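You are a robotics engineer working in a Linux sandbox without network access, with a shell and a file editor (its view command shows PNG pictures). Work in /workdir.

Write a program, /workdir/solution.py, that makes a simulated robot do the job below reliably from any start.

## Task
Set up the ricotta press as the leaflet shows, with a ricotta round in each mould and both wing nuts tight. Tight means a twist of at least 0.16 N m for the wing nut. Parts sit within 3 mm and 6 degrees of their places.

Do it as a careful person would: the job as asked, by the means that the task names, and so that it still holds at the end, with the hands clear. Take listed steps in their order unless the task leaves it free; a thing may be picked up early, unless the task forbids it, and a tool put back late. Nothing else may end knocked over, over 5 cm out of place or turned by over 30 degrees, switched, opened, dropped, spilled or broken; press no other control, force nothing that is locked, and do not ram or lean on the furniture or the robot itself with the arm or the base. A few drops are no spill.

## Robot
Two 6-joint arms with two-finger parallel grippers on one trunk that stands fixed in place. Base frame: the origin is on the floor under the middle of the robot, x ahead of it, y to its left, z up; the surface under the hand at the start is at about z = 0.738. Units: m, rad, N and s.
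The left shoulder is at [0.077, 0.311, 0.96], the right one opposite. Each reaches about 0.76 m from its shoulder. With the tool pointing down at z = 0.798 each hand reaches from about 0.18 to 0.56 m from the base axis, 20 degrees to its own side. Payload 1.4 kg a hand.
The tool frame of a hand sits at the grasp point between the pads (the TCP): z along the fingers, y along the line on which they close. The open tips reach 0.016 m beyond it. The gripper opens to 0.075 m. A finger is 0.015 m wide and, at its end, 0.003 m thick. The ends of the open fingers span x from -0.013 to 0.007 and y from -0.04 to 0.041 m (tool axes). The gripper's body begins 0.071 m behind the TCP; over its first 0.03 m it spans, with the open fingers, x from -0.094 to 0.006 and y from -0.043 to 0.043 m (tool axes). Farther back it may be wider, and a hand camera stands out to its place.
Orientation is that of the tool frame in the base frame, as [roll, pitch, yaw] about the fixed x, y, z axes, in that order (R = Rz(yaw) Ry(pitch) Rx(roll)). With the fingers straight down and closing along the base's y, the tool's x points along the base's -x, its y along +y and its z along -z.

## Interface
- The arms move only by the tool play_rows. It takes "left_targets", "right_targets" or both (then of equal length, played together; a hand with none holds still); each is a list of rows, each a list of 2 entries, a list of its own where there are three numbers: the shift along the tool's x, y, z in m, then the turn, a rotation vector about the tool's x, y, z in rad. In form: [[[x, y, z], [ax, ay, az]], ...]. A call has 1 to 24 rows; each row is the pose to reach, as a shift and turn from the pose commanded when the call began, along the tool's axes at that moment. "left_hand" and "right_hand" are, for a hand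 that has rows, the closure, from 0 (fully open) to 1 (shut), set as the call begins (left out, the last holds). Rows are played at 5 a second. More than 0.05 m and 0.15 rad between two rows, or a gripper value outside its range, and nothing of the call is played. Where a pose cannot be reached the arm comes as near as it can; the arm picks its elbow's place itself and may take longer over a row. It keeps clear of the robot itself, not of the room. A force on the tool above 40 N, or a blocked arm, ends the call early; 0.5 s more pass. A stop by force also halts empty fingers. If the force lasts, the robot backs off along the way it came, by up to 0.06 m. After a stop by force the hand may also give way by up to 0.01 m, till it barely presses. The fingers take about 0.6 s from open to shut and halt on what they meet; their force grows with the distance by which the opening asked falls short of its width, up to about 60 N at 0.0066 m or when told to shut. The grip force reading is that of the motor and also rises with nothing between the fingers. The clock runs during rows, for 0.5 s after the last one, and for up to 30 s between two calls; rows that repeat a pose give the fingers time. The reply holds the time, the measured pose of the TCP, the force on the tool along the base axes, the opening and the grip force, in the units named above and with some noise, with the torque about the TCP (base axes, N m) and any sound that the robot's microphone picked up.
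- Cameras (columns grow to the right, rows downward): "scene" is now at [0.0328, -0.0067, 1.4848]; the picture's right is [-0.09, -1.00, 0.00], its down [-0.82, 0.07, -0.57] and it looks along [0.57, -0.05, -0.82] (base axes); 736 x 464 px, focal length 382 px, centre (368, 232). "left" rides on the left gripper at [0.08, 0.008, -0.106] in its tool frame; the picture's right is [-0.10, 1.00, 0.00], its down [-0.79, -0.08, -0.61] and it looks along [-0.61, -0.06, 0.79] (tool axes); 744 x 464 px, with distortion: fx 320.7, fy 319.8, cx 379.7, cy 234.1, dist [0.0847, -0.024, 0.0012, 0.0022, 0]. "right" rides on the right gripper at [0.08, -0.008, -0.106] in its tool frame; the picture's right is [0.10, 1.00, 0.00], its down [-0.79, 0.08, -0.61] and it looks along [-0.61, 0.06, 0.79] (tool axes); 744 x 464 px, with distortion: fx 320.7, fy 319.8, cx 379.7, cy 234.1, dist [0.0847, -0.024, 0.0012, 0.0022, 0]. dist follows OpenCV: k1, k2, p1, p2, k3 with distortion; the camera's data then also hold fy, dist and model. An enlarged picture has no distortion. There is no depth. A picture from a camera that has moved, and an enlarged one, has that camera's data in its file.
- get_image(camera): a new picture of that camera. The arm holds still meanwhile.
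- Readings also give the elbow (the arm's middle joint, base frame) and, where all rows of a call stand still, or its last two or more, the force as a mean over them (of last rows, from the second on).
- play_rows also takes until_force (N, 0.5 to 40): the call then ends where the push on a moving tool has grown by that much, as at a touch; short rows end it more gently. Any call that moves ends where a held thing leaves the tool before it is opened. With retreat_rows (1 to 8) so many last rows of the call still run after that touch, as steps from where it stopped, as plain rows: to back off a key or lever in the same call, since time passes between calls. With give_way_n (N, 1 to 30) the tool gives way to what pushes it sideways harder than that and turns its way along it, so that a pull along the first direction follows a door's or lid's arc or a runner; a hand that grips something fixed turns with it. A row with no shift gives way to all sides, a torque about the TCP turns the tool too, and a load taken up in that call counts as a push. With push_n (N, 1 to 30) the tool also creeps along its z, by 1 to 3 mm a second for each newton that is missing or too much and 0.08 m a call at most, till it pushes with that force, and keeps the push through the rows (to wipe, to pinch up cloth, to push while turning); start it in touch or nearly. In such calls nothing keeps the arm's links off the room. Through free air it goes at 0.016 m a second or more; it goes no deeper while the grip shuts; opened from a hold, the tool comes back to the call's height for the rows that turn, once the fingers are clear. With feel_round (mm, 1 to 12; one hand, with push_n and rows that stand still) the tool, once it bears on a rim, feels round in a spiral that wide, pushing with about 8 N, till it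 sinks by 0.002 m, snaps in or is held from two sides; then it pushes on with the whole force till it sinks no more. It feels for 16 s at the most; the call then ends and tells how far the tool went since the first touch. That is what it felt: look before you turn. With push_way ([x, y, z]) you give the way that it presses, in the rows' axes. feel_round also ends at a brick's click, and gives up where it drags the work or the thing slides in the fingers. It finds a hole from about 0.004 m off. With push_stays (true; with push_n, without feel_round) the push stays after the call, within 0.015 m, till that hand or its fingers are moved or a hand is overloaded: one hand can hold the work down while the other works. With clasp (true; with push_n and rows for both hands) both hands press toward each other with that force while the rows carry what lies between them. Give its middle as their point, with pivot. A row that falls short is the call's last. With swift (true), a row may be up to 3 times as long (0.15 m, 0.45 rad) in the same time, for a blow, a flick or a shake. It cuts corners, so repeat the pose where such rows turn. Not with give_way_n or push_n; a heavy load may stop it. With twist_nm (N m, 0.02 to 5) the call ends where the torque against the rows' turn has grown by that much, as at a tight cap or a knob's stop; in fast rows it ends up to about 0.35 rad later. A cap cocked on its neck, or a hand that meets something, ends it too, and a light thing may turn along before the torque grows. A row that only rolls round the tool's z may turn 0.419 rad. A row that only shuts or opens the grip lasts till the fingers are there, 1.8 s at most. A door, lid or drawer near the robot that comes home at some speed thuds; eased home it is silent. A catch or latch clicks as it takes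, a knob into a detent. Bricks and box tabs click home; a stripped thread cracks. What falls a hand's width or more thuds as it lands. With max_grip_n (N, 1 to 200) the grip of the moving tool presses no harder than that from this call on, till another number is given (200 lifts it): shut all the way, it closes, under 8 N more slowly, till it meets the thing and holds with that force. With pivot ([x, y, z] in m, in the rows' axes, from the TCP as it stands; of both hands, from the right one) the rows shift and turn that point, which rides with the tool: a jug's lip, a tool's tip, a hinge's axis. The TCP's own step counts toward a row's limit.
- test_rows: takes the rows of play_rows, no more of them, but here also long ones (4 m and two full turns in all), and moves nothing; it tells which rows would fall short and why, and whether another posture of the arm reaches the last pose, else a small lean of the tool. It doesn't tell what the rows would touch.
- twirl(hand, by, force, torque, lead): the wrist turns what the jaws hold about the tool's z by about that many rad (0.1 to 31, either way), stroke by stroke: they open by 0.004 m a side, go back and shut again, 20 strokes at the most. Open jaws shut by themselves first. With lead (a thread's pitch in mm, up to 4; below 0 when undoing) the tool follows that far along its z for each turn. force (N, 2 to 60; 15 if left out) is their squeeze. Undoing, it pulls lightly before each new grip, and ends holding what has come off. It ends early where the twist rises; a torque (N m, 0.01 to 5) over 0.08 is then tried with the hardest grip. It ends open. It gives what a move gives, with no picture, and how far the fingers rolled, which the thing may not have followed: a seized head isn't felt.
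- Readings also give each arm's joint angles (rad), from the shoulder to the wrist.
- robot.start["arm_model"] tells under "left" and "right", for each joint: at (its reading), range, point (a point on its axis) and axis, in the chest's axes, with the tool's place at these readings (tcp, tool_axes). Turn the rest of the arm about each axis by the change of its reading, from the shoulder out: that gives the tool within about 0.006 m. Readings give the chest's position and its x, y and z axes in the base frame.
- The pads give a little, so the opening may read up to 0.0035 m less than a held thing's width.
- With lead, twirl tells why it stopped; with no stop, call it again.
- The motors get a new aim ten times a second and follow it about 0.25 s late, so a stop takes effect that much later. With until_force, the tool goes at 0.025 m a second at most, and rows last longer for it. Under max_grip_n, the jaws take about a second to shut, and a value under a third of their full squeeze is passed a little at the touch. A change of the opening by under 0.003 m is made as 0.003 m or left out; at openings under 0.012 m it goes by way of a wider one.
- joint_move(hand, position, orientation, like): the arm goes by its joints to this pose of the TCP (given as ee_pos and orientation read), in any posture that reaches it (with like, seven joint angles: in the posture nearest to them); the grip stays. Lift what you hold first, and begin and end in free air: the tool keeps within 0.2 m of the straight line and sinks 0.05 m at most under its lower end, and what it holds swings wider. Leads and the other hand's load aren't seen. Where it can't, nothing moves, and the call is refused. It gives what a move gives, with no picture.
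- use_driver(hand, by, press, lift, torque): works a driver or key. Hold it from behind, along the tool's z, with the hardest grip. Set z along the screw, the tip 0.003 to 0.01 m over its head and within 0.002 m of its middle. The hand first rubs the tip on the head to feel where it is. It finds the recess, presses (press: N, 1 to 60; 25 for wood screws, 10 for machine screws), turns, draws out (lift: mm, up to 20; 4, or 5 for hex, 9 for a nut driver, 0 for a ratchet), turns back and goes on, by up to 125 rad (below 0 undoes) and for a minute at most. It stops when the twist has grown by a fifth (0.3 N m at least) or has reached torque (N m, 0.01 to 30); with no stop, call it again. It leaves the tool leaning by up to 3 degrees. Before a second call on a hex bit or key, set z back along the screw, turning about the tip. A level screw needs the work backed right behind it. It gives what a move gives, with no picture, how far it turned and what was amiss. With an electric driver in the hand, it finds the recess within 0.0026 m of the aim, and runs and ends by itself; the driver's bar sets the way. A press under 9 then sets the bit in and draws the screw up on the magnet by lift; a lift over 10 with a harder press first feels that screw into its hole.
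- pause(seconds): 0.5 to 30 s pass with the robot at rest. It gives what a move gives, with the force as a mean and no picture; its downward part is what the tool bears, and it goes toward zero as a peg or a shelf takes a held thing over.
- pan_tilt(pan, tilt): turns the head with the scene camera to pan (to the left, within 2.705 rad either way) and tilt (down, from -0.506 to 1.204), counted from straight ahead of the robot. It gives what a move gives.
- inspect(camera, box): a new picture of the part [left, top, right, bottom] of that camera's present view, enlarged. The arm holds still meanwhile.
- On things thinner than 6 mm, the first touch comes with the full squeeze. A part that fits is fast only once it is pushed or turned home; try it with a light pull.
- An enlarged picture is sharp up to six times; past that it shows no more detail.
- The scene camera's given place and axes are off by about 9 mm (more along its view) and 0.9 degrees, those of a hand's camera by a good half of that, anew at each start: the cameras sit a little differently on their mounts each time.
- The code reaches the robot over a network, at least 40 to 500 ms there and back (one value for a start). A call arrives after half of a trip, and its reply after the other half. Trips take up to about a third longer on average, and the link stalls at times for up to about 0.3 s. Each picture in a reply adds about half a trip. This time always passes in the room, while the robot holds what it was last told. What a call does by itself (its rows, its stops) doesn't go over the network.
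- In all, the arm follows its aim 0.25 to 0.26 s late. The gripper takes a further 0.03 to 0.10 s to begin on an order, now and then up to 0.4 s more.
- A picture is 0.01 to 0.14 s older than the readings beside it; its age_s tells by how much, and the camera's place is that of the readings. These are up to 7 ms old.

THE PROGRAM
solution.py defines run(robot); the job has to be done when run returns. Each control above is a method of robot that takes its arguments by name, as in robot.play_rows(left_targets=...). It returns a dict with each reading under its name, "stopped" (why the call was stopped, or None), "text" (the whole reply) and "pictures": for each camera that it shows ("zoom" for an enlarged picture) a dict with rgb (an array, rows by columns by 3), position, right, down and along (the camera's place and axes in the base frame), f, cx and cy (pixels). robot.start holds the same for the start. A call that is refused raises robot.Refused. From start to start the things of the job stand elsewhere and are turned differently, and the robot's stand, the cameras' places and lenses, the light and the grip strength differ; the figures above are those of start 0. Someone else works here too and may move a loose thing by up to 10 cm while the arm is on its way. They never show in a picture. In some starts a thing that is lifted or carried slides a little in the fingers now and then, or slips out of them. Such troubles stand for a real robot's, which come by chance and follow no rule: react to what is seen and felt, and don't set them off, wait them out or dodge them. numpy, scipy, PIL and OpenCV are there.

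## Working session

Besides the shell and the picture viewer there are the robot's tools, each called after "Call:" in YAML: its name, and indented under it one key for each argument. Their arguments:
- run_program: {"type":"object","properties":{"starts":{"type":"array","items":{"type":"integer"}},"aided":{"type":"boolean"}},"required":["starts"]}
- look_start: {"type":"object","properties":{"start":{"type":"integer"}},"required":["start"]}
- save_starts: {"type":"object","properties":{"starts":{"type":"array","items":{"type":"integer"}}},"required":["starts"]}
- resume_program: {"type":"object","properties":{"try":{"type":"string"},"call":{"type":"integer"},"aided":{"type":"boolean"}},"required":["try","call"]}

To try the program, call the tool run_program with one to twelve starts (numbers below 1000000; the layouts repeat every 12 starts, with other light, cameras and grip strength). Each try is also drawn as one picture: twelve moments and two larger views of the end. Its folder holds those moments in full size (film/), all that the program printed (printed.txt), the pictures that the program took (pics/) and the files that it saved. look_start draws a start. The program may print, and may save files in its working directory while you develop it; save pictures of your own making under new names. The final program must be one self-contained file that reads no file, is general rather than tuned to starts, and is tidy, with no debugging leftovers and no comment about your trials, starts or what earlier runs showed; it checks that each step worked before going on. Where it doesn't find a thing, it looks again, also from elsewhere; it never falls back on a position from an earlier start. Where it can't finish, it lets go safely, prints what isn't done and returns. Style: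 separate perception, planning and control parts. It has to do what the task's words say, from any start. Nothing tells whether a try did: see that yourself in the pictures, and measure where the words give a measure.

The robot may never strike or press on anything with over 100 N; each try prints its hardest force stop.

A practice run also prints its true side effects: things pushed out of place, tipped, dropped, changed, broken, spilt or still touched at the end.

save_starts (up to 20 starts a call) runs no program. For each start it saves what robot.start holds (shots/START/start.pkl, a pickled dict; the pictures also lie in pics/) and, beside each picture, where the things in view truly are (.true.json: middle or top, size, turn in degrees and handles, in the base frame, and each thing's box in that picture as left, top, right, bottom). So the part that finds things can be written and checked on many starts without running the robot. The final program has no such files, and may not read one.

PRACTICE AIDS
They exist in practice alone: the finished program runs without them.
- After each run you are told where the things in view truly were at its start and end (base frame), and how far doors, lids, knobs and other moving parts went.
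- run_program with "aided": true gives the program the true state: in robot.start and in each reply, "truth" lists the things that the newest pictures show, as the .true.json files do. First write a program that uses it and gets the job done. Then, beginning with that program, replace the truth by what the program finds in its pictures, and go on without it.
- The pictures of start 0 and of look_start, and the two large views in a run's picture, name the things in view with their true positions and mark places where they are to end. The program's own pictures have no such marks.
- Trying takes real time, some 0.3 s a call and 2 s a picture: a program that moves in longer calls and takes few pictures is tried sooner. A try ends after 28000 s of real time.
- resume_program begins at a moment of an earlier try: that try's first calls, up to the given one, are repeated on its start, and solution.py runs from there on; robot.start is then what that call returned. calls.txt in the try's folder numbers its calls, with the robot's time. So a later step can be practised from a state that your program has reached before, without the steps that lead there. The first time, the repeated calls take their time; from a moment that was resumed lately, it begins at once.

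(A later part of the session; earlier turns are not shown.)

```bash
cd /workdir; cat dev/p3_fit.py dev/p4_shapes.py
```

```text
# ----------------------------------------------------------------------------
# Perception: fitting shapes to the edges in pictures
# ----------------------------------------------------------------------------
class View:
    """An undistorted picture with its camera.  The pose's axes are right, down, along."""

    def __init__(self, picture):
        self.rgb = np.asarray(picture["rgb"])[:, :, :3]
        self.focal = float(picture["f"])
        self.centre = np.array([picture["cx"], picture["cy"]], float)
        self.size = np.array(self.rgb.shape[1::-1])
        axes = np.column_stack([picture["right"], picture["down"], picture["along"]])
        self.pose = rigid(Rotation.from_matrix(axes).as_matrix(), picture["position"])
        self.screens = []
        self._slopes = None

    @property
    def eye(self):
        return self.pose[:3, 3]

    @property
    def slopes(self):
        """Colour gradients along columns and rows, with the exposure evened out."""
        if self._slopes is None:
            image = self.rgb.astype(np.float32)
            image = cv2.GaussianBlur(22 * np.sqrt(image * (100 / (image.mean() + 1)) + 12), (0, 0), 0.9)
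            self._slopes = [cv2.Sobel(image, -1, *order, ksize=3) / 8 for order in ((1, 0), (0, 1))]
        return self._slopes

    def project(self, points):
        local = apply(inverse(self.pose), points)
        return self.centre + self.focal * local[..., :2] / np.maximum(local[..., 2:], 1e-3)

    def shows(self, pixels, border=2):
        return np.all((pixels > border) & (pixels < self.size - 1 - border), axis=-1)

    def on_level(self, pixels, height):
        """Where the rays through these pixels meet a level plane."""
        flat = (np.atleast_2d(pixels) - self.centre) / self.focal
        rays = np.column_stack([flat, np.ones(len(flat))]) @ self.pose[:3, :3].T
        return self.eye + rays * ((height - self.eye[2]) / rays[:, 2:])

    def from_above(self, middle, half, cell=MM):
        """A square around middle as seen from straight above, true to scale on that level."""
        count = int(2 * half / cell)
        centre = (count - 1) / 2
        corners = np.array([[0, 0], [count, 0], [count, count], [0, count]], np.float32)
        points = np.asarray(middle) + np.column_stack([(centre - corners[:, ::-1]) * cell, np.zeros(4)])
        warp = cv2.getPerspectiveTransform(self.project(points).astype(np.float32), corners)
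        return View({"rgb": cv2.warpPerspective(self.rgb, warp, (count, count), borderMode=cv2.BORDER_REPLICATE),
                     "f": 1 / cell, "cx": centre, "cy": centre, "position": middle + UP,
                     "right": [0, -1, 0], "down": [-1, 0, 0], "along": [0, 0, -1]})

    def colours(self, points):
        pixels = self.project(points)
        x, y = np.round(pixels[self.shows(pixels)]).astype(int).T
        return self.rgb[y, x].astype(float)

    def outline(self, bodies, others=(), spacing=7):
        """The visible edge points of the bodies, their pixels and their normals in the picture."""
        points, tangents = [], []
        for body in bodies:
            eye = apply(inverse(body.pose), self.eye)
            p, t = body.shape.outline(eye, spacing * norm(eye) / self.focal)
            points.append(apply(body.pose, p))
            tangents.append(t @ body.pose[:3, :3].T)
        points, tangents = np.vstack(points), np.vstack(tangents)
        keep = self.shows(self.project(points))
        for body in [*bodies, *others, *self.screens]:
            keep[keep] = ~body.hides(points[keep], self.eye)
        points, tangents = points[keep], tangents[keep]
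        pixels = self.project(points)
        along = self.project(points + 1e-4 * tangents) - pixels
        along /= np.linalg.norm(along, axis=1, keepdims=True) + 1e-12
        return points, pixels, np.column_stack([-along[:, 1], along[:, 0]])

    def edges_across(self, pixels, normals, reach):
        """Offsets and strengths (0..1) of the edges met along each normal."""
        steps = np.arange(-reach - 1, reach + 2, dtype=np.float32)
        nx, ny = normals[:, :1].astype(np.float32), normals[:, 1:].astype(np.float32)
        x, y = pixels[:, :1].astype(np.float32) + steps * nx, pixels[:, 1:].astype(np.float32) + steps * ny
        gx, gy = (sum(cv2.remap(slope, x - k * ny, y + k * nx, cv2.INTER_LINEAR) for k in (-2, 0, 2)) / 3
                  for slope in self.slopes)
        across = np.linalg.norm(gx * nx[..., None] + gy * ny[..., None], axis=2)
        along = np.linalg.norm(gy * nx[..., None] - gx * ny[..., None], axis=2)
        before, here, after = across[:, :-2], across[:, 1:-1], across[:, 2:]
        peak = (here > before) & (here >= after)
        offsets = steps[1:-1] + peak * 0.5 * (before - after) / np.minimum(before - 2 * here + after, -1e-6)
        contrast = np.maximum(here - 1.5 * along[:, 1:-1] - 0.7, 0)
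        return offsets, peak * contrast / (contrast + 3.5)

    def edge_maps(self, shrink, bins=12):
        """Coarse maps of the edge strength, one for each direction of the normal."""
        gx, gy = self.slopes
        xx, yy, xy = (cv2.GaussianBlur(m.sum(axis=2), (0, 0), 1.0) for m in (gx * gx, gy * gy, gx * gy))
        contrast = np.maximum(np.sqrt(np.hypot(xx - yy, 2 * xy)) - 1.0, 0)
        strength, direction = contrast / (contrast + 4), 0.5 * np.arctan2(2 * xy, xx - yy)
        maps = []
        for k in range(bins):
            match = strength * np.exp(-0.5 * (wrapped(direction - k * np.pi / bins, np.pi) / 0.2) ** 2)
            match = cv2.resize(match.astype(np.float32), None, fx=1 / shrink, fy=1 / shrink,
                               interpolation=cv2.INTER_AREA)
            maps.append(cv2.GaussianBlur(match, (0, 0), 0.7))
        return maps


class Fit:
    """A rigid motion that lays bodies onto their edges; score is their mean support, 0..1."""

    def __init__(self, motion, score=0.0, count=0, cost=0.0):
        self.motion, self.score, self.count, self.cost = motion, score, count, cost

    @property
    def merit(self):
        return self.score - 0.002 * self.cost


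def pixel_rates(view, points, frame):
    """How each point's pixel moves with the six numbers of a twist in frame: (n, 2, 6)."""
    local = apply(inverse(view.pose), points)
    axes = (view.pose[:3, :3].T @ frame[:3, :3]).T
    arms = (points - frame[:3, 3]) @ view.pose[:3, :3]
    moves = np.stack([np.broadcast_to(a, arms.shape) for a in axes] + [np.cross(a, arms) for a in axes], axis=2)
    depth = local[:, 2, None, None]
    return view.focal * (moves[:, :2] - moves[:, 2:] * local[:, :2, None] / depth) / depth


def refine(views, bodies, frame, spread, others=(), twist=np.zeros(6), blurs=(6, 3, 1.5, 1)):
    """Move the bodies as one until their outline lies on the pictures' edges.

    The motion is a twist in frame; spread is what is expected of its six numbers.
    """
    twist, spread = np.array(twist, float), np.asarray(spread, float)
    for blur in blurs:
        motion = frame @ from_twist(twist) @ inverse(frame)
        moved = [body.at(motion @ body.pose) for body in bodies]
        rates, offsets, strengths = [], [], []
        for view in views:
            points, pixels, normals = view.outline(moved, others)
            if len(points):
                rates.append(np.einsum("ni,nij->nj", normals, pixel_rates(view, points, motion @ frame)))
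                found = view.edges_across(pixels, normals, int(2.5 * blur) + 2)
                offsets.append(found[0])
                strengths.append(found[1])
        if sum(map(len, rates)) < 10:
            return Fit(motion)
        rates, offsets, strengths = np.vstack(rates) * spread, np.vstack(offsets), np.vstack(strengths)
        trust = min(1.0, 60 / len(rates)) / (0.25 + 0.1 * blur ** 2)
        step = np.zeros(6)
        for _ in range(6):
            support = strengths * np.exp(-0.5 * ((offsets - (rates @ step)[:, None]) / blur) ** 2)
            shares = support ** 2 / ((support ** 2).sum(axis=1, keepdims=True) + 0.03)
            step = np.linalg.solve(trust * rates.T @ (rates * shares.sum(axis=1)[:, None]) + np.eye(6),
                                   trust * rates.T @ (shares * offsets).sum(axis=1) - twist / spread)
        twist = to_twist(from_twist(twist) @ from_twist(step * spread))
    return Fit(frame @ from_twist(twist) @ inverse(frame), float(support.max(axis=1).mean()), len(rates),
               float(np.sum((twist / spread) ** 2)))


def correlate(maps, pixels, normals, shrink, reach):
    """The mean edge support of an outline for every shift of up to reach cells."""
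    bins = np.round(np.arctan2(normals[:, 1], normals[:, 0]) * len(maps) / np.pi).astype(int) % len(maps)
    cells = np.round((pixels + 0.5) / shrink - 0.5).astype(int)
    padded = {k: cv2.copyMakeBorder(maps[k], *[reach + 1] * 4, cv2.BORDER_CONSTANT) for k in set(bins)}
    total = np.zeros((2 * reach + 1,) * 2, np.float32)
    for (x, y), k in zip(cells + 1, bins):
        total += padded[k][y:y + 2 * reach + 1, x:x + 2 * reach + 1]
    return total / max(len(bins), 1)


def peaks_of(scores, count):
    rows, columns = np.nonzero(scores >= cv2.dilate(scores, np.ones((5, 5), np.uint8)))
    order = np.argsort(-scores[rows, columns])[:count]
    return [(float(scores[r, c]), np.array([c, r], float)) for r, c in zip(rows[order], columns[order])]


def search(views, bodies, frame, spread, others=(), turns=(0.0,), tries=5):
    """Like refine, for a rough guess: first slide the outline over the first picture."""
    view, spread, shrink = views[0], np.asarray(spread, float), 3
    maps, seeds = view.edge_maps(shrink), []
    for turn in turns:
        start = np.array([0, 0, 0, 0, 0, turn])
        motion = frame @ from_twist(start) @ inverse(frame)
        points, pixels, normals = view.outline([body.at(motion @ body.pose) for body in bodies], others)
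        if len(points) < 10:
            continue
        rate = pixel_rates(view, points, frame).mean(axis=0) * spread
        scatter = rate @ rate.T + np.eye(2)
        reach = int(min(3.5 * np.sqrt(scatter.diagonal().max()), 300) / shrink) + 1
        for score, cell in peaks_of(correlate(maps, pixels, normals, shrink, reach), tries):
            unlikely = rate.T @ np.linalg.solve(scatter, (cell - reach) * shrink)
            seeds.append((score * np.exp(-0.02 * unlikely @ unlikely), start + unlikely * spread))
    seeds.sort(key=lambda seed: -seed[0])
    fits = [refine(views, bodies, frame, spread, others, twist) for _, twist in seeds[:tries]]
    fits.append(refine(views, bodies, frame, spread, others))
    most = max(fit.count for fit in fits)
    return max(fits, key=lambda fit: fit.merit * min(1.0, 1.3 * fit.count / max(most, 1)))



def sweep(view, shapes, height, middle, half, yaws, count, shrink=2):
    """Likely places of an upright shape in a square, judged by its level edges at one height."""
    top = view.from_above(middle + height * UP, half)
    maps, reach, found = top.edge_maps(shrink), int(half / MM / shrink), []
    for shape in shapes:
        points, tangents = shape.outline(UP, 4 * MM)
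        level = (np.abs(points[:, 2] - height) < 2 * MM) & (np.abs(tangents[:, 2]) < 0.5)
        for yaw in yaws:
            pose = upright(middle, yaw)
            normals = (tangents[level] @ pose[:3, :3].T)[:, :2] * [-1, 1]
            scores = correlate(maps, top.project(apply(pose, points[level])), normals, shrink, reach)
            for score, cell in peaks_of(scores, count):
                place = middle + np.append((reach - cell[::-1]) * shrink * MM, 0)
                found.append((score, Body(shape, upright(place, yaw))))
    best = []
    for _, body in sorted(found, key=lambda entry: -entry[0]):
        if len(best) < count and all(norm(body.place - other.place) > 8 * MM for other in best):
            best.append(body)
    return best

# ----------------------------------------------------------------------------
# Perception: the shapes of the parts.  Sizes are in millimetres at scale 1.
# ----------------------------------------------------------------------------
RING_X, RING_TOP, ROD_X, ROD_TOP = 40.0, 35.5, 100.0, 174.6
HEIGHT = {"mould": 60.0, "round": 44.0, "follower": 50.0, "bar": 16.0, "spacer": 20.0, "nut": 12.0}
WIDTH = {"mould": 58.0, "round": 48.6, "follower": 22.0, "bar": 32.0, "spacer": 20.0, "nut": 18.0}
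TRAY_FLOOR, TRAY_RIM = 4 * MM, 12 * MM


def rectangle(x, y, z):
    return [(x, y, z), (-x, y, z), (-x, -y, z), (x, -y, z), (x, y, z)]


def scaled_shape(scale, circles=(), walls=(), lines=(), tubes=(), blocks=()):
    k = scale * MM
    return Shape(k * np.array(circles), k * np.array(walls), [k * np.array(line) for line in lines],
                 [Tube(*(k * np.array(tube))) for tube in tubes] + [block(*(k * np.array(b))) for b in blocks])


def part_shapes(scale):
    ends = (-1, 1)
    rings = [(29, 29.4), (29, 33.6), (33.8, 30), (33.8, 33.1), (35.5, 30.8), (35.5, 32.2)]
    wing = [(8.5, 12.3), (18, 21.5), (22.5, 16.6), (9, 5)]
    return {
        "press": scaled_shape(
            scale, [(e * RING_X, z, r) for e in ends for z, r in rings],
            lines=[[(e * x, y, 34.85) for x, y in ((12, b), (a, b), (a, -b), (12, -b))]
                   for e in ends for a, b in ((83.4, 51.9), (81.5, 49.3))],
            tubes=[(32.5, 0, 34.9, 30.6, e * RING_X) for e in ends], blocks=[((-120, -68, 0), (120, 68, 26))]),
        "rod": scaled_shape(
            scale, [(0, 0, 3.12)], [(0, 3.9, -24, -1.5)], tubes=[(3.8, -ROD_TOP, -1.2)]),
        "mould": scaled_shape(
            scale, [(0, 1.1, 29), (0, 59.15, 29), (0, 60, 28.1), (0, 60, 26.65), (0, 59.1, 25.8)],
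            [(0, 29, 3, 57)], tubes=[(28.85, 0, 59, 25.95)]),
        "round": scaled_shape(
            scale, [(0, 2.85, 24.3), (0, 41.05, 24.3), (0, 44, 21.8)], [(0, 24.3, 4, 40)],
            tubes=[(24, 0, 40.9), (21.4, 0, 43.7)]),
        "follower": scaled_shape(
            scale, [(0, 1.0, 25.2), (0, 7.7, 25.2), (0, 9, 24.1), (0, 49, 11), (0, 50, 10.05)],
            [(0, 11, 12, 48), (0, 25.2, 1, 8)], tubes=[(25.05, 0, 7.6), (10.9, 0, 48.9)]),
        "bar": scaled_shape(
            scale, [(e * ROD_X, 16, 4.75) for e in ends],
            lines=[rectangle(116, 15.9, 0.2), rectangle(116, 15.9, 16)]
            + [[(x, y, 0), (x, y, 16)] for x in (-116, 116) for y in (-15.9, 15.9)],
            blocks=[((-115.9, -15.8, 0.3), (115.9, 15.8, 15.9))]),
        "spacer": scaled_shape(
            scale, [(0, 0.7, 10), (0, 18.95, 10), (0, 20, 9), (0, 20, 5.5), (0, 18.95, 4.5)], [(0, 10, 1, 19)],
            tubes=[(9.9, 0, 18.85, 4.6), (8.8, 0, 19.8, 5.7)]),
        "nut": scaled_shape(
            scale, [(0, 0.65, 9), (0, 11.15, 9), (0, 12, 8.2), (0, 12, 5.15), (0, 11.15, 4.35)], [(0, 9, 1.5, 10.5)],
            lines=[[(e * x, y, z) for x, z in wing] for e in ends for y in (-1.7, 1.7)]
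            + [[(e * x, -1.6, z), (e * x, 1.6, z)] for e in ends for x, z in wing[1:3]],
            tubes=[(8.9, 0.8, 11.05, 4.45), (8, 0, 11.8, 5.3)],
            blocks=[((e * 15 - 4.5, -1.55, 13), (e * 15 + 4.5, 1.55, 15.5)) for e in ends]),
    }


def finger_shape(opening):
    """Both fingers as the hand's camera sees them, in the tool frame."""
    edges = [[(6.3, 3.36, 13), (6.39, 7.65, -11.4), (6.56, 15.27, -30)], [(7, 0.2, 14.72), (7, 1.8, 14.72)],
             [(4, 0, 15.7), (-4.66, 0, 15.7), (-17.25, 0, 1.92), (-36.98, 1.38, -20)]]
    return Shape(lines=[[(x * MM, sign * (opening / 2 + y * MM), z * MM) for x, y, z in edge]
                        for sign in (-1, 1) for edge in edges])


def finger_screen(opening):
    """Solids a little larger than the fingers and the gripper's body: what they hide."""
    solids = [block([-0.094, -0.06, -0.1], [0.008, 0.06, -0.068])]
    for sign in (-1, 1):
        for heights in ((0.0168, 0.002, -0.0114), (-0.0114, -0.045, -0.068)):
            corners = []
            for z in heights:
                back, thick = finger_section(z)
                corners.append(grid([back - MM, 0.0078], sign * (opening / 2 + np.array([-0.5 * MM, thick + MM])), [z]))
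            planes = ConvexHull(np.vstack(corners)).equations
            solids.append(Convex(planes[:, :3], -planes[:, 3]))
    return Shape(solids=solids)
```

```bash
cd /workdir; cat dev/p5_bench.py dev/p6_hand.py
```

```text
# ----------------------------------------------------------------------------
# Perception: what is where on the bench
# ----------------------------------------------------------------------------
ENDS = (-1, 1)
SEAT_X = {"mould": RING_X, "round": RING_X, "follower": RING_X, "bar": 0.0, "spacer": ROD_X, "nut": ROD_X}
SEAT_Z = {"mould": 26.3, "round": 30.0, "follower": 74.0, "bar": 124.0, "spacer": 140.0, "nut": 160.0}
WORK_AREA = np.array([[0.22, -0.62], [0.76, 0.62]])
TABLE_GUESS = 0.741


class Trouble(Exception):
    """A step has not gone as it should."""


class Bench:
    """The press, the parts and the trays, in the frame that the scene camera gives."""

    def __init__(self):
        self.table, self.scale, self.scale_doubt = TABLE_GUESS, 1.0, 0.025
        self.shapes = part_shapes(self.scale)
        self.press, self.trays, self.loose, self.seated = None, [], [], {}

    def size(self, millimetres):
        return millimetres * MM * self.scale

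    def body(self, kind, pose):
        return Body(self.shapes[kind], pose, kind)

    def rod(self, end):
        return self.body("rod", self.press.pose @ shifted(end * self.size(ROD_X), 0, self.size(ROD_TOP)))

    def seat(self, kind, end):
        return self.press.pose @ shifted(end * self.size(SEAT_X[kind]), 0, self.size(SEAT_Z[kind]))

    def mouth(self, kind, end):
        """The place where the foot of a part enters its seat."""
        if kind in ("round", "follower"):
            return self.seated["mould", end].place + self.size(HEIGHT["mould"]) * UP
        return apply(self.press.pose, self.size(np.array([end * SEAT_X[kind], 0, RING_TOP if kind == "mould" else ROD_TOP])))

    def assembly(self):
        return [self.press, *map(self.rod, ENDS), *self.seated.values()]

    def everything(self):
        return [*self.assembly(), *self.loose, *self.trays]

    def move_press(self, pose):
        motion = pose @ inverse(self.press.pose)
        for body in (self.press, *self.seated.values()):
            body.pose = motion @ body.pose

    def rescale(self, scale, eye):
        """Take the parts to be of another size, and so at another distance from the scene camera."""
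        factor, self.scale, self.shapes = scale / self.scale, scale, part_shapes(scale)
        self.table = eye[2] + factor * (self.table - eye[2])
        for body in (self.press, *self.seated.values(), *self.loose, *self.trays):
            body.pose = rigid(body.pose[:3, :3], eye + factor * (body.place - eye))
            body.shape = self.shapes.get(body.kind, body.shape)

    def floor_at(self, place):
        on_tray = any(tray.distance(np.array([[*place[:2], self.table + 2 * MM]]))[0] <= 0 for tray in self.trays)
        return self.table + TRAY_FLOOR * on_tray


class Camera:
    """Takes enlarged pictures of given points."""

    def __init__(self, link, name, picture):
        self.link, self.name, self.wide = link, name, View(picture)
        self.distortion = picture["dist"][:2] if "dist" in picture else (0.0, 0.0)

    def pixels(self, local):
        flat = np.clip(local[:, :2] / np.maximum(local[:, 2:], 0.02), -1.2, 1.2)
        squared = np.sum(flat ** 2, axis=1, keepdims=True)
        return self.wide.centre + self.wide.focal * flat * (
            1 + self.distortion[0] * squared + self.distortion[1] * squared ** 2)

    def enlarge(self, local):
        """A picture that takes in these points, given in the camera's own frame."""
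        size = self.wide.size
        pixels = np.clip(self.pixels(local), 0, size)
        low, high = pixels.min(axis=0), pixels.max(axis=0)
        half = size / 2 * np.clip(np.max((high - low) / size), 0.2, 1.0)
        middle = np.clip((low + high) / 2, half, size - half)
        box = [float(edge) for edge in (*(middle - half), *(middle + half))]
        return View(self.link.call("inspect", camera=self.name, box=box)["pictures"]["zoom"])


def box_around(bodies, margin):
    """Corner points of the room that the bodies' edges take up, with a margin."""
    corners = []
    for body in bodies:
        points = body.shape.outline(UP, 5 * MM)[0]
        corners.append(apply(body.pose, grid(*zip(points.min(axis=0) - margin, points.max(axis=0) + margin))))
    return np.vstack(corners)


class Surveyor:
    """Finds the press, the trays and the parts with the scene camera."""

    SOUGHT = (("mould", 2, 60, 0.5), ("round", 2, 43, 0.48), ("bar", 1, 16, 0.55),
              ("follower", 2, 8, 0.4), ("spacer", 2, 20, 0.54), ("nut", 2, 12, 0.4))

    def __init__(self, link, bench):
        self.bench = bench
        link.call("pan_tilt", pan=0.0, tilt=1.0)
        self.camera = Camera(link, "scene", link.call("get_image", camera="scene")["pictures"]["scene"])
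        self.eye = self.camera.wide.eye

    def view_of(self, points):
        return self.camera.enlarge(apply(inverse(self.camera.wide.pose), points))

    def tile(self, middle, half):
        return self.view_of(middle + grid([-half, half], [-half, half], [0, 0.05]))

    def find_press(self, scales):
        """Sweep the middle of the table for the drip tray; its size in the picture gives the scale."""
        bench, found = self.bench, []
        for y in (0.0, 0.2, -0.2):
            middle = np.array([0.48, y, bench.table])
            view, shapes = self.tile(middle, 0.27), {part_shapes(s)["press"]: s for s in scales}
            for body in sweep(view, shapes, bench.size(34.5), middle, 0.3, np.arange(0, 180, 5) * DEG, 3, shrink=3):
                fit = refine([view], [body], body.pose, [0.02, 0.02, 0.03, 0.01, 0.01, 0.05])
                found.append((fit.score, shapes[body.shape], fit.motion @ body.pose))
            score, scale, pose = max(found, key=lambda entry: entry[0])
            if score > 0.42:
                factor = (self.eye[2] - bench.table) / (self.eye[2] - pose[2, 3])
                return upright(self.eye + factor * (pose[:3, 3] - self.eye), yaw_of(pose)), scale * factor
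        raise Trouble("the press is not to be seen")

    def survey_press(self):
        bench = self.bench
        if bench.press is None:
            pose, bench.scale = self.find_press(np.linspace(0.9, 1.1, 6))
            bench.shapes = part_shapes(bench.scale)
            bench.press = bench.body("press", pose)
        elif not bench.seated:
            pose = self.find_press([bench.scale])[0]
            bench.move_press(pose)
        else:
            self.follow_press()

    def follow_press(self):
        """Find the press again, with what is on it, near where it was."""
        bench = self.bench
        for spread, turns in ((0.008, [0]), (0.05, np.arange(-60, 61, 4) * DEG)):
            view = self.view_of(box_around(bench.assembly(), 0.02 + 2 * spread))
            fit = search([view], bench.assembly(), bench.press.pose,
                         [spread, spread, 0.004, 0.01, 0.01, 5 * spread], turns=turns)
            if fit.score > 0.36:
                pose = fit.motion @ bench.press.pose
                place = view.on_level(view.project(pose[:3, 3]), bench.table)[0]
                return bench.move_press(upright(place, yaw_of(pose)))
        raise Trouble("the press is not to be seen")

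    def survey_trays(self):
        """The trays are the large blue patches."""
        bench = self.bench
        middle = np.array([0.5, 0.0, bench.table + TRAY_RIM])
        view = self.view_of(grid(*WORK_AREA.T, [bench.table]))
        top = view.from_above(middle, 0.66, cell=2 * MM)
        red, _, blue = cv2.GaussianBlur(top.rgb.astype(np.float32), (0, 0), 1).transpose(2, 0, 1)
        blueness = (blue - red) / (blue + red + 10)
        middle_rows = blueness[len(blue) * 2 // 5:len(blue) * 3 // 5]
        mask = cv2.morphologyEx(np.uint8(blueness > np.percentile(middle_rows, 92) - 0.1), cv2.MORPH_OPEN, np.ones((3, 3)))
        bench.trays = []
        for contour in cv2.findContours(mask, cv2.RETR_EXTERNAL, cv2.CHAIN_APPROX_SIMPLE)[0]:
            corners = top.on_level(cv2.boxPoints(cv2.minAreaRect(contour)), middle[2])
            long, wide = sorted((corners[1] - corners[0], corners[2] - corners[1]), key=norm, reverse=True)
            if 0.2 < norm(long) < 0.45 and 0.09 < norm(wide) < 0.3:
                x, y = norm(long) / 2, norm(wide) / 2
                rims = [block([-x, e * y - 0.004 - 0.004 * e, 0], [x, e * y + 0.004 - 0.004 * e, TRAY_RIM]) for e in ENDS]
                rims += [block([e * x - 0.004 - 0.004 * e, -y, 0], [e * x + 0.004 - 0.004 * e, y, TRAY_RIM]) for e in ENDS]
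                pose = upright([*corners.mean(axis=0)[:2], bench.table], np.arctan2(long[1], long[0]))
                bench.trays.append(Body(Shape(solids=[block([-x, -y, 0], [x, y, TRAY_FLOOR]), *rims]), pose, "tray"))

    def survey_parts(self):
        """Find the parts that stand loose on the trays or the table."""
        bench = self.bench
        middles = [np.array([0.49, y, bench.table + TRAY_FLOOR]) for y in (0.36, 0.0, -0.36)]
        tiles = [(self.tile(middle, 0.24), middle) for middle in middles]
        bench.loose = []
        for kind, number, height, least in self.SOUGHT:
            number -= sum(body.kind == kind for body in bench.seated.values())
            found = [self.examine(view, kind, body.pose) for view, middle in tiles if number
                     for body in sweep(view, [bench.shapes[kind]], bench.size(height), middle, 0.25,
                                       np.arange(0, 180, 3) * DEG if kind == "bar" else [0], 8)
                     if self.is_vacant(body.place) and view.shows(view.project(body.place), 30)]
            for score, body in sorted(found, key=lambda entry: -entry[0]):
                if number and score > least and self.is_vacant(body.place):
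                    bench.loose.append(body)
                    number -= 1

    def is_vacant(self, place):
        bench = self.bench
        point = np.array([[*place[:2], bench.table + 0.01]])
        return (all(body.distance(point)[0] > 0.008 for body in [bench.press, *bench.loose])
                and all(norm((body.place - place)[:2]) > 0.018 for body in bench.loose))

    def examine(self, view, kind, pose):
        """How well a part of this kind stands at about this pose, and where exactly."""
        bench, fits = self.bench, []
        pose = upright(view.on_level(view.project(pose[:3, 3]), bench.floor_at(pose[:3, 3]))[0], yaw_of(pose))
        expected = len(view.outline([bench.body(kind, pose)])[0])
        for yaw in np.arange(0, 180, 15) * DEG if kind == "nut" else [0]:
            body = bench.body(kind, pose @ turned(2, yaw))
            fit = refine([view], [body], body.pose, [0.004, 0.004, 0.004, 0.01, 0.01, 0.1],
                         [*bench.assembly(), *bench.loose], blurs=(2, 1.5, 1.2))
            moved = fit.motion @ body.pose
            place = view.on_level(view.project(moved[:3, 3]), pose[2, 3])[0]
            fits.append((fit.merit * min(1.0, 1.6 * fit.count / max(expected, 1)),
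                         body.at(upright(place, yaw_of(moved)))))
        return max(fits, key=lambda entry: entry[0])

# ----------------------------------------------------------------------------
# Control: one arm with its gripper
# ----------------------------------------------------------------------------
class Link:
    """The robot's controls, with the newest readings kept at hand."""

    def __init__(self, robot):
        self.robot, self.readings = robot, dict(robot.start)

    def call(self, control, **arguments):
        try:
            reply = getattr(self.robot, control)(**arguments)
        except self.robot.Refused as refusal:
            raise Trouble(f"{control} was refused: {refusal}") from refusal
        self.readings.update(reply)
        return reply


class Hand:
    """Moves one gripper in the bench's frame.

    The readings are off by a shift of the wrist and a turn about it.  The
    hand's camera measures both; doubt is how far they may have drifted since.
    """

    def __init__(self, link, side):
        self.link, self.side = link, side
        self.offset, self.skew = np.zeros(3), np.eye(3)
        self.doubt = np.array([0.018, 3 * DEG])
        self.aim = self.reading
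        self.free_lag = np.zeros(6)
        self.gripping, self.held, self.grasp = False, None, np.eye(4)

    def read(self, name):
        return np.array(self.link.readings[f"{self.side}_{name}"], float)

    @property
    def opening(self):
        return float(self.read("opening"))

    @property
    def reading(self):
        return rigid(Rotation.from_euler("xyz", self.read("orientation")).as_matrix(), self.read("ee_pos"))

    @property
    def pose(self):
        reading = self.reading
        rotation = self.skew @ reading[:3, :3]
        return rigid(rotation, apply(reading, WRIST_IN_TOOL) + self.offset - rotation @ WRIST_IN_TOOL)

    @property
    def place(self):
        return self.pose[:3, 3]

    def as_read(self, pose):
        rotation = self.skew.T @ pose[:3, :3]
        return rigid(rotation, apply(pose, WRIST_IN_TOOL) - self.offset - rotation @ WRIST_IN_TOOL)

    def seen_at(self, pose):
        reading = self.reading
        self.skew = pose[:3, :3] @ reading[:3, :3].T
        self.offset = apply(pose, WRIST_IN_TOOL) - apply(reading, WRIST_IN_TOOL)

    def carried(self, tool=None):
        """The held part where it is now, or where it would be with the tool at another pose."""
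        return self.held.at((self.pose if tool is None else tool) @ self.grasp)

    def margin(self, pose):
        return reach_margin(self.side, self.as_read(pose))

    def play(self, poses, hold=1, **options):
        """Shift the arm's aim as the tool would go from its present pose through these poses.

        Tells whether a rising torque ended the move; any other stop is trouble.
        """
        start, was = self.reading, np.eye(4)
        steps = [inverse(start) @ self.as_read(pose) for pose in poses]
        steps += steps[-1:] * hold
        for first in range(0, len(steps), 24):
            chunk = [inverse(was) @ step for step in steps[first:first + 24]]
            rows = [[twist[:3].tolist(), twist[3:].tolist()] for twist in map(to_twist, chunk)]
            reply = self.link.call("play_rows", **{f"{self.side}_targets": rows}, **options)
            was, self.aim = was @ chunk[-1], self.aim @ chunk[-1]
            if reply["stopped"] or "out of reach" in reply["text"]:
                self.aim = displaced(self.reading, self.free_lag)
            if reply["stopped"]:
                break
        distance, angle = apart(start, self.reading)
        growth = np.array([0.04 * distance + 0.002 * angle, 0.08 * distance + 0.02 * angle])
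        self.doubt = np.maximum(self.doubt, np.minimum(self.doubt + growth, [0.008, 1.5 * DEG]))
        if reply["stopped"] and "torque grew" not in reply["stopped"]:
            raise Trouble(f"the {self.side} arm {reply['stopped']}")
        return bool(reply["stopped"])

    def go(self, waypoints, step=0.03, ending=()):
        """Move through free air."""
        self.play([*poses_along([self.pose, *waypoints], step, 0.14, eased=True), *ending])

    def settle(self, goal, tolerance=2 * MM, lever=0.04, tries=4):
        """Go to a pose; a dying shake at the end frees the joints of their friction."""
        for _ in range(tries):
            aim = displaced(goal, -self.strain)
            self.go([aim], 0.014, shaken(aim))
            self.free_lag = self.lag()
            miss = difference(goal, self.pose)
            if norm(miss[:3] * [1, 1, 0.4]) < tolerance and norm(miss[3:] * [0.5, 0.5, 1]) * lever < tolerance:
                break

    def lag(self):
        return difference(self.aim, self.reading)

    @property
    def strain(self):
        """How far the aim has run ahead of the tool since it last hung free: a shift and a turn."""
        return self.lag() - self.free_lag

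    def nudge(self, shift, turn=(0, 0, 0), step=0.006):
        goal = displaced(self.pose, np.concatenate([shift, turn]))
        self.play(poses_along([self.pose, goal], step, 0.1))

    def swing(self, centre, angle, step, sink=0.0, **options):
        """Turn about the vertical through centre; tells whether a rising torque ended it."""
        count = int(abs(angle) / step) + 1
        shares = np.arange(1, count + 1) / count
        return self.play([shifted(z=-sink * k) @ swung(self.pose, centre, angle * k) for k in shares], **options)

    def relax(self):
        """Take the strain out of the arm."""
        strain = self.strain
        self.nudge(-strain[:3], -strain[3:])

    def open_to(self, width):
        self.gripping = False
        self.play([self.pose], **{f"{self.side}_hand": float(np.clip(1 - width / FULL_OPENING, 0, 1))})

    def shut(self, force):
        """Close the fingers with this force and tell how far apart they came to rest."""
        self.gripping = True
        for _ in range(5):
            before = self.opening
            self.play([self.pose], hold=3, max_grip_n=force, **{f"{self.side}_hand": 1.0})
            if abs(self.opening - before) < 0.4 * MM:
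                break
        return self.opening


# ----------------------------------------------------------------------------
# Perception: the camera on a hand
# ----------------------------------------------------------------------------
class Eye:
    """Tells where a hand is among the things on the bench, and how it holds a part."""

    def __init__(self, hand, bench, picture):
        self.hand, self.bench = hand, bench
        self.camera = Camera(hand.link, hand.side, picture)
        self.mount = inverse(hand.reading) @ self.camera.wide.pose
        self.correction = np.eye(4)

    def pose_for(self, tool):
        return tool @ self.correction @ self.mount

    def view_of(self, points):
        hand = self.hand
        view = self.camera.enlarge(apply(inverse(self.pose_for(hand.pose)), points))
        view.pose = hand.pose @ self.correction @ inverse(hand.reading) @ view.pose
        view.screens = [Body(finger_screen(hand.opening), hand.pose)]
        return view

    def calibrate(self):
        """Find how the camera sits on its mount from the picture of the open fingers."""
        tool = self.hand.pose
        fingers = Body(finger_shape(self.hand.opening), tool)
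        view = self.view_of(apply(tool, grid([0.007], [-0.055, 0.055], [0.03, -0.025])))
        view.screens, fits = [], []
        for depth in (-0.014, 0.0, 0.014):
            guess = rigid(None, depth * view.pose[:3, 2])
            rough = search([view], [fingers.at(guess @ tool)], view.pose, [0.003, 0.003, 0.008, 0.007, 0.007, 0.007])
            fits.append(refine([view], [fingers], view.pose, [0.003, 0.003, 0.009, 0.007, 0.007, 0.007],
                               twist=to_twist(inverse(view.pose) @ rough.motion @ guess @ view.pose),
                               blurs=(6, 4, 3, 2, 1.5, 1)))
        fit = max(fits, key=lambda each: each.merit)
        if fit.score > 0.6:
            self.correction = inverse(tool) @ inverse(fit.motion) @ tool @ self.correction
        return fit.score > 0.6

    def locate(self, view, bodies, least=0.3):
        """Correct the hand's pose so that these bodies appear where the picture has them."""
        hand = self.hand
        frame = rigid(None, hand.place)
        others = [body for body in self.bench.everything() if body.kind != "rod" and body not in bodies]
        spread = np.repeat(hand.doubt + [MM, 0.3 * DEG], 3)
        turns = np.array([0, -1, 1] if spread[5] > 0.03 else [0]) * spread[5]
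        fit = search([view], bodies, frame, spread, others + ([hand.carried()] if hand.held else []), turns)
        if fit.score < least or fit.count < 25:
            return False
        self.shift(view, inverse(fit.motion))
        hand.doubt = np.minimum(hand.doubt, [1.5 * MM, 0.7 * DEG])
        return True

    def shift(self, view, motion):
        self.hand.seen_at(motion @ self.hand.pose)
        view.pose = motion @ view.pose
        view.screens = [body.at(motion @ body.pose) for body in view.screens]

    def pinpoint(self, view, body, spread, others=()):
        """Where an upright body is, if it may have slid and turned by about spread; and how sure that is."""
        turn = spread / 0.03 if body.kind == "bar" else spread / 0.01 if body.kind == "nut" else 1e-4
        others = [*others, *([self.hand.carried()] if self.hand.held else [])]
        fit = search([view], [body], body.pose, [spread, spread, 0.7 * MM, 0.004, 0.004, turn], others)
        pose = fit.motion @ body.pose
        return upright(pose[:3, 3], yaw_of(pose)), fit.score

    def confirm(self, part):
        """Whether a part is seen where it should sit.  It is then taken to be there, give or take its play."""
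        view = self.view_of(box_around([part], 0.01))
        others = [body for body in self.bench.assembly() if body is not part]
        turn = {"nut": 0.1, "bar": 0.006}.get(part.kind, 1e-4)
        free = search([view], [part], part.pose, [0.003, 0.003, 0.004, 0.06, 0.06, 3 * turn], others)
        fit = refine([view], [part], part.pose, [0.5 * MM, 0.5 * MM, 0.1 * MM, 0.001, 0.001, turn], others)
        distance = apart(part.pose, free.motion @ part.pose)[0]
        if fit.count > 20 and (free.score < 0.25 or (
                free.score > fit.score + 0.06 and (distance > 0.005 or lean_of(free.motion) > 6 * DEG))):
            return False
        pose = fit.motion @ part.pose
        part.pose = upright([*pose[:2, 3], part.place[2]], yaw_of(pose))
        return True

    def weigh_up_grasp(self, view, spread):
        """Correct how the held part lies in the fingers and tell how well it is seen there."""
        hand = self.hand
        part, frame = hand.carried(), hand.pose @ shifted(*PAD) @ turned(0, np.pi / 2)
        others = [body for body in self.bench.everything() if body.kind != "tray"]
        fit = search([view], [part], frame, spread * np.array([1, 1, 0.4, 10, 10, 25]), others)
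        slid = search([view], [part], frame, [0.005, 0.005, MM, 0.03, 0.03, 0.2], others, np.arange(-24, 25, 6) * DEG)
        if slid.merit * min(1.0, 1.2 * slid.count / max(fit.count, 1)) > fit.score + 0.04:
            fit = slid
        if fit.score > 0.3:
            hand.grasp = inverse(hand.pose) @ fit.motion @ part.pose
        return fit.score
```

```bash
cd /workdir; cat dev/p7_plan.py
```

```text
# ----------------------------------------------------------------------------
# Planning: grasps and ways that are within reach and clear of everything
# ----------------------------------------------------------------------------
GRIP_DEPTH = {"mould": 22, "round": 10, "follower": 14, "bar": 6, "spacer": 7, "nut": 4}
JAW_ROOM = {"mould": 0.02, "round": 0.02, "follower": 0.024, "bar": 0.013, "spacer": 0.018, "nut": 0.014}
PEEK = {"bar": (0.0, 0.028, 0.01), "spacer": (0.006, 0.009, 0.014), "nut": (0.006, 0.009, 0.014)}
BAR_GRIP_X = 50.0
LOOK_DISTANCE = 0.075
LEAST_MARGIN = 0.07
STROKE = (106 * DEG, -90 * DEG)


def pad_pose(place, heading, tilt):
    """The tool's pose with the middle of its pads at place."""
    return tool_pose(place, heading, tilt) @ shifted(*-PAD)


def tip_drop(tilt):
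    """How far the fingertips reach below the middle of the pads."""
    return (TIP_REACH - PAD[2]) * np.cos(tilt) + 0.007 * np.sin(tilt)


def raised(pose, height):
    return shifted(z=height) @ pose


def backed_off(tool, distance):
    """The tool drawn back on a line between its own axis and the vertical."""
    way = UP - 1.5 * tool[:3, 2]
    return rigid(None, way * distance / norm(way)) @ tool


def park_pose(side):
    return tool_pose([0.19, 0.46 * SIDES[side], 1.0], -25 * DEG * SIDES[side], 10 * DEG)


def holding(grasp, place, heading):
    """The tool's pose that has a part, held as in grasp, upright at place."""
    tool = inverse(grasp)
    return upright(place, heading - heading_of(tool)) @ tool


class Grasp:
    """A way to take a part: the tool's heading and tilt."""

    def __init__(self, heading, tilt, worth):
        self.heading, self.tilt, self.worth = heading, tilt, worth


class Planner:
    def __init__(self, bench):
        self.bench = bench

    def jaw_gap(self, kind):
        return min(FULL_OPENING, self.bench.size(WIDTH[kind]) + JAW_ROOM[kind])

    def grip_pose(self, kind, pose, heading, tilt):
        """The tool's pose on a part that stands at pose."""
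        place = pose[:3, 3] + UP * max(self.bench.size(HEIGHT[kind]) - GRIP_DEPTH[kind] * MM, tip_drop(tilt) + 3 * MM)
        if kind in ("bar", "nut"):
            heading += wrapped(yaw_of(pose) - heading, np.pi)
        if kind == "bar":
            place = place - self.bench.size(BAR_GRIP_X) * level(heading)
        return pad_pose(place, heading, tilt)

    def clearance(self, tools, points, ignored=(), floor=True):
        """For each tool pose, the least distance from these points of the hand to anything else."""
        tools = np.asarray(tools)
        points = (points @ tools[:, :3, :3].transpose(0, 2, 1) + tools[:, None, :3, 3]).reshape(-1, 3)
        gaps = points[:, 2] - self.bench.table + (0 if floor else 0.02)
        for body in self.bench.everything():
            if body not in ignored and body.kind not in ignored:
                top = body.place[2] + (0.03 if body.kind in ("rod", "tray") else 0.08)
                near = (points[:, 2] < top + 0.03) & (np.abs(points[:, :2] - body.place[:2]).max(axis=1) < (
                    0.22 if body.kind in ("press", "bar", "tray") else 0.09))
                if near.any():
                    extra = 0.008 if body.kind == "tray" and not floor else 0
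                    gaps[near] = np.minimum(gaps[near], body.distance(points[near]) + extra)
        return gaps.reshape(len(tools), -1).min(axis=1)

    def comfort(self, hand, tools, opening, ignored):
        """From 0 (just feasible) to 1: how much room and reach the hand has at these poses."""
        reach = min((hand.margin(tool) - LEAST_MARGIN) / 0.2 for tool in tools)
        if reach < 0:
            return reach - 1
        room = (self.clearance(tools, hand_points(opening), ignored, floor=False).min() - 0.003) / 0.012
        return min(reach, room, 1.0)

    def best_heading(self, hand, pose, lengthwise, poses_at, opening, ignored):
        ahead = bearing(hand.side, pose[:3, 3])
        if lengthwise:
            headings = ahead + wrapped(yaw_of(pose) + np.array([0, np.pi]) - ahead)
        else:
            headings = ahead + np.arange(-90, 91, 15) * DEG
        return max((self.comfort(hand, poses_at(heading), opening, ignored) - 0.1 * abs(heading - ahead), heading)
                   for heading in headings)

    def taking(self, hand, part, tilt):
        def poses_at(heading):
            tool = self.grip_pose(part.kind, part.pose, heading, tilt)
            return [tool, backed_off(tool, 0.03), backed_off(tool, LOOK_DISTANCE), raised(tool, 0.03)]
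        return self.best_heading(hand, part.pose, part.kind in ("bar", "nut"), poses_at, self.jaw_gap(part.kind), [part])

    def peek_place(self, hand, kind, mouth, heading):
        """Where to hold a part so that the camera sees both it and the mouth of its seat."""
        ahead, aside, up = PEEK.get(kind, (0.0, 0.0, 0.014))
        inward = np.sign(wrapped(heading - bearing(hand.side, mouth))) or 1
        return mouth + ahead * level(heading) + inward * aside * level(heading + np.pi / 2) + up * UP

    def putting(self, hand, kind, grasp, end):
        """How well and at which heading a part, held as in grasp, goes into a seat."""
        seat, mouth = self.bench.seat(kind, end), self.bench.mouth(kind, end)
        lowest = {"nut": mouth - 0.006 * UP, "round": mouth - 0.024 * UP}.get(kind, seat[:3, 3])

        def poses_at(heading):
            places = (lowest, mouth + 0.01 * UP, self.peek_place(hand, kind, mouth, heading))
            return [holding(grasp, place, heading) for place in places]

        beneath = {"round": ["mould"], "spacer": ["bar", "rod"], "nut": ["rod"]}.get(kind, [])
        return self.best_heading(hand, seat, kind == "bar", poses_at, self.jaw_gap(kind), beneath)

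    def grasp(self, hand, part, end):
        """The best way for this hand to take a part to a seat."""
        grasps = []
        for tilt in np.arange(0, 46, 5) * DEG:
            worth, heading = self.taking(hand, part, tilt)
            if worth > -0.2:
                tool = self.grip_pose(part.kind, part.pose, heading, tilt)
                more = self.putting(hand, part.kind, inverse(tool) @ part.pose, end)[0]
                grasps.append(Grasp(heading, tilt, min(worth, more) + 0.1 * max(worth, more) - 0.3 * tilt))
        return max(grasps, key=lambda grasp: grasp.worth, default=Grasp(0, 0, -9))

    def hauling(self, hand, end, presses):
        """The tool's poses on a rod while the press goes through these poses, and the reach to spare."""
        def tools(tilt):
            places = [apply(press, [end * self.bench.size(ROD_X), 0, self.bench.size(ROD_TOP) - 0.05]) for press in presses]
            return [pad_pose(place - 0.005 * level(bearing(hand.side, place)), bearing(hand.side, place), tilt)
                    for place in places]

        def spare(tilt):
            poses = [raised(tool, 0.035) for tool in tools(tilt)]
            return min(0.25, *map(hand.margin, poses)) - 0.1 * tilt

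        tilt = max(np.arange(10, 46, 5) * DEG, key=spare)
        return tools(tilt), spare(tilt)

    def turning(self, hand, nut):
        """The tilt at which this hand best swings through half a turn on a nut, and the reach to spare."""
        def spare(tilt):
            headings = bearing(hand.side, nut.place) + np.linspace(*STROKE, 9)
            poses = [self.grip_pose("nut", upright(nut.place + 0.006 * UP, h), h, tilt) for h in headings]
            return min(0.2, *map(hand.margin, poses)) - 0.1 * tilt

        tilt = max(np.arange(0, 26, 5) * DEG, key=spare)
        return tilt, spare(tilt)

    def wound_up(self, hand, nut, tilt):
        """The tool's pose on a nut, turned as far back as the wrist allows."""
        farthest = bearing(hand.side, nut.place) + STROKE[0]
        return self.grip_pose("nut", nut.pose, farthest - (farthest - yaw_of(nut.pose)) % np.pi, tilt)

    def route(self, hand, goal):
        """Waypoints from where the hand is to goal."""
        points = hand_points(hand.opening)
        if hand.held:
            points = np.vstack([points, apply(hand.grasp, hand.held.shape.outline(UP, 0.008)[0])])
        for room in (0.03, 0.018, 0.008):
            way = Roadmap(self, hand, points, room + hand.doubt[0]).way(hand.pose, goal)
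            if way:
                return way
        raise Trouble(f"the {hand.side} hand finds no free way")


class Roadmap:
    """Finds a short way on which these points of a hand keep some room to everything."""

    def __init__(self, planner, hand, points, room):
        self.planner, self.hand, self.points, self.room = planner, hand, points, room

    def clearance(self, poses):
        return self.planner.clearance(poses, self.points)

    def roomy(self, poses):
        poses = [pose for pose in poses if self.hand.margin(pose) > 0.03]
        return [pose for pose, gap in zip(poses, self.clearance(poses)) if gap >= self.room] if poses else []

    def is_free(self, start, goal):
        poses = poses_along([start, goal], 0.012, 0.08)
        least = min(0.03, self.hand.margin(start), self.hand.margin(goal)) - 0.005
        return (all(self.hand.margin(pose) >= least for pose in poses[::2])
                and self.clearance(poses).min() >= min(self.room, self.clearance([start, goal]).min() - 0.002))

    def escapes(self, pose):
        inward = -level(bearing(self.hand.side, pose[:3, 3]))
        return self.roomy([rigid(None, up * UP + back * inward) @ pose
                           for back in (0, 0.04, 0.09, 0.15) for up in (0, 0.02, 0.05, 0.08, 0.12, 0.16, 0.2)])

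    def detours(self, start, goal):
        middle, across = between(start, goal, 0.5), np.linspace(-0.12, 0.12, 5)
        places = middle[:3, 3] + grid(across, across, [0.02, 0.08, 0.14])
        return self.roomy([pose for place in places if place[0] > 0.22 for pose in (
            rigid(middle[:3, :3], place), tool_pose(place, bearing(self.hand.side, place), 25 * DEG))])

    def way(self, start, goal):
        leaving, arriving = self.escapes(start), self.escapes(goal)
        poses = [start, goal, *leaving, *arriving, *self.detours(start, goal)]
        places, axes = np.array(poses)[:, :3, 3], np.array(poses)[:, :3, :3].reshape(-1, 9)
        lengths = np.linalg.norm(places[:, None] - places, axis=2) + 0.03 * np.linalg.norm(axes[:, None] - axes, axis=2)
        costs = lengths + np.where(lengths > 1e-6, 0.02, 1e-6)
        index = np.arange(len(poses)) - 2
        costs[0, (index < 0) | (index >= len(leaving))] = 0
        costs[(index < len(leaving)) | (index >= len(leaving) + len(arriving)), 1] = 0
        checked = set()
        for _ in range(250):
            before, path = dijkstra(costs, indices=0, return_predecessors=True)[1], [1]
            while path[0] > 0:
                path.insert(0, before[path[0]])
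            if path[0] < 0:
                break
            for edge in zip(path, path[1:]):
                if edge not in checked and not self.is_free(poses[edge[0]], poses[edge[1]]):
                    costs[edge] = 0
                    break
                checked.add(edge)
            else:
                return [poses[b] for a, b in zip(path, path[1:]) if lengths[a, b] > 1e-6] or [goal]
        return None


class HaulPlanner:
    """Plans how to draw the loose press to where both arms reach all over it.

    Lifted a little by one rod, the press trails its other end like a barrow.
    A state is its x, y and yaw; a move is the end held, a turn and an advance.
    """

    MOVES = grid(ENDS, np.arange(-80, 81, 5) * DEG, np.arange(-0.015, 0.17, 0.015))
    CELL = 0.005

    def __init__(self, bench):
        self.bench = bench
        self.start = np.array([*bench.press.place[:2], yaw_of(bench.press.pose)])
        rim = grid(np.linspace(-120, 120, 7), np.linspace(-68, 68, 5), [0])[:, :2]
        self.rim = bench.size(rim[(np.abs(rim) == [120, 68]).any(axis=1)])
        self.room = self.map_room()
        self.least_room = min(0.02, self.room_at(self.start[None])[0] - 0.003)
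        self.deepest = self.points(self.start[None], self.rim)[..., 0].max() + 0.005
        self.fronts = [min(corners_of(tray), key=lambda corner: corner[0]) for tray in bench.trays]

    def map_room(self):
        bench = self.bench
        xs, ys = (np.arange(low, high, self.CELL) for low, high in WORK_AREA.T)
        points = grid(xs, ys, [bench.table + 3 * MM])
        gaps = [body.distance(points) for body in [*bench.trays, *bench.loose]]
        return np.min([np.ones(len(points)), *gaps], axis=0).reshape(len(ys), len(xs)).T

    @staticmethod
    def points(states, local):
        cos, sin = np.cos(states[:, 2:]), np.sin(states[:, 2:])
        x, y = np.transpose(local)
        return np.stack([states[:, :1] + cos * x - sin * y, states[:, 1:2] + sin * x + cos * y], axis=-1)

    def room_at(self, states):
        cells = np.round((self.points(states, self.rim) - WORK_AREA[0]) / self.CELL).astype(int)
        cells = np.clip(cells, 0, np.array(self.room.shape) - 1)
        return self.room[cells[..., 0], cells[..., 1]].min(axis=1)

    def hauled(self, states, moves, share=1.0):
        end, turn, advance = moves[:, 0], share * moves[:, 1], share * moves[:, 2]
        yaws = states[:, 2] + np.outer([0, 0.5, 1], turn)
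        lengths = end * np.array([-self.bench.size(120) + 0 * turn, advance, self.bench.size(120) + 0 * turn])
        shift = np.column_stack([(lengths * np.cos(yaws)).sum(axis=0), (lengths * np.sin(yaws)).sum(axis=0), turn])
        return states + shift

    def rods(self, states):
        return self.points(states, [(end * self.bench.size(ROD_X), 0) for end in ENDS])

    def misfit(self, states):
        """By how many metres the rods and rings lie beyond the easy reach of the arms."""
        rods = self.rods(states)
        left, right = (np.linalg.norm(rods - shoulder_of(side)[:2], axis=2) for side in SIDES)
        is_left = rods[..., 1] > rods[:, ::-1, 1]
        own, other = np.where(is_left, left, right), np.where(is_left, right - 0.52, left - 0.55)
        askew = np.abs(wrapped(states[:, 2] - np.pi / 2, np.pi)) - 10 * DEG
        return (np.maximum(own - 0.4, 0) + 0.5 * np.maximum(other, 0)).sum(axis=1) + 0.06 * np.maximum(askew, 0)

    def on_table(self, states):
        """The trays stand on the table, so whatever lies behind their fronts does too."""
        rods = self.rods(states)
        if len(self.fronts) == 2:
            a, b = self.fronts
            front = a[0] + (rods[..., 1] - a[1]) * (b[0] - a[0]) / (b[1] - a[1])
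        else:
            front = 0.37
        nearest = min(0.025, np.min(self.rods(self.start[None])[..., 0] - np.mean(front)))
        return (rods[..., 0] - front).min(axis=1) >= nearest

    def effort(self, states, moves):
        """What each move costs; infinite where it cannot be made."""
        possible, reaches = np.ones(len(states), bool), []
        for share in np.linspace(0, 1, 6):
            now = self.hauled(states, moves, share)
            held = self.rods(now)[np.arange(len(now)), (moves[:, 0] > 0).astype(int)]
            reaches.append([np.linalg.norm(held - shoulder_of(side)[:2], axis=1) for side in SIDES])
            if share:
                possible &= (self.room_at(now) >= self.least_room) & self.on_table(now)
                possible &= self.points(now, self.rim)[..., 0].max(axis=1) <= self.deepest
        reach = np.max(reaches, axis=0).min(axis=0)
        cost = 0.008 + 0.003 * np.abs(moves[:, 1]) + 0.02 * np.abs(moves[:, 2]) + 0.15 * np.maximum(reach - 0.54, 0)
        return np.where(possible & (reach < 0.61), cost, np.inf)

    def next_move(self):
        """The end to hold and the press's poses along the first move of the best plan; None if it stands well."""
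        states, spent, firsts = self.start[None], np.zeros(1), None
        best, least = None, self.misfit(states)[0] - 0.004
        for _ in range(4):
            origin, move = (index.ravel() for index in np.indices((len(states), len(self.MOVES))))
            reached = self.hauled(states[origin], self.MOVES[move])
            misfit = self.misfit(reached)
            keep = np.flatnonzero(self.on_table(reached))
            keep = keep[np.argsort(misfit[keep] + spent[origin[keep]])[:40000]]
            total = spent[origin[keep]] + self.effort(states[origin[keep]], self.MOVES[move[keep]])
            order = np.argsort(total + misfit[keep])[:min(500, np.isfinite(total).sum())]
            if not len(order):
                break
            keep = keep[order]
            states, spent, firsts = reached[keep], total[order], move[keep] if firsts is None else firsts[origin[keep]]
            if spent[0] + misfit[keep[0]] < least:
                best, least = self.MOVES[firsts[0]], spent[0] + misfit[keep[0]]
        if best is None:
            return None
        path = [self.hauled(self.start[None], best[None], share)[0] for share in np.linspace(0, 1, 9)]
        return int(best[0]), [upright((x, y, self.bench.table), yaw) for x, y, yaw in path]


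def corners_of(tray):
    x, y = tray.shape.solids[0].offsets[:2]
    return apply(tray.pose, grid([-x, x], [-y, y], [0]))
```

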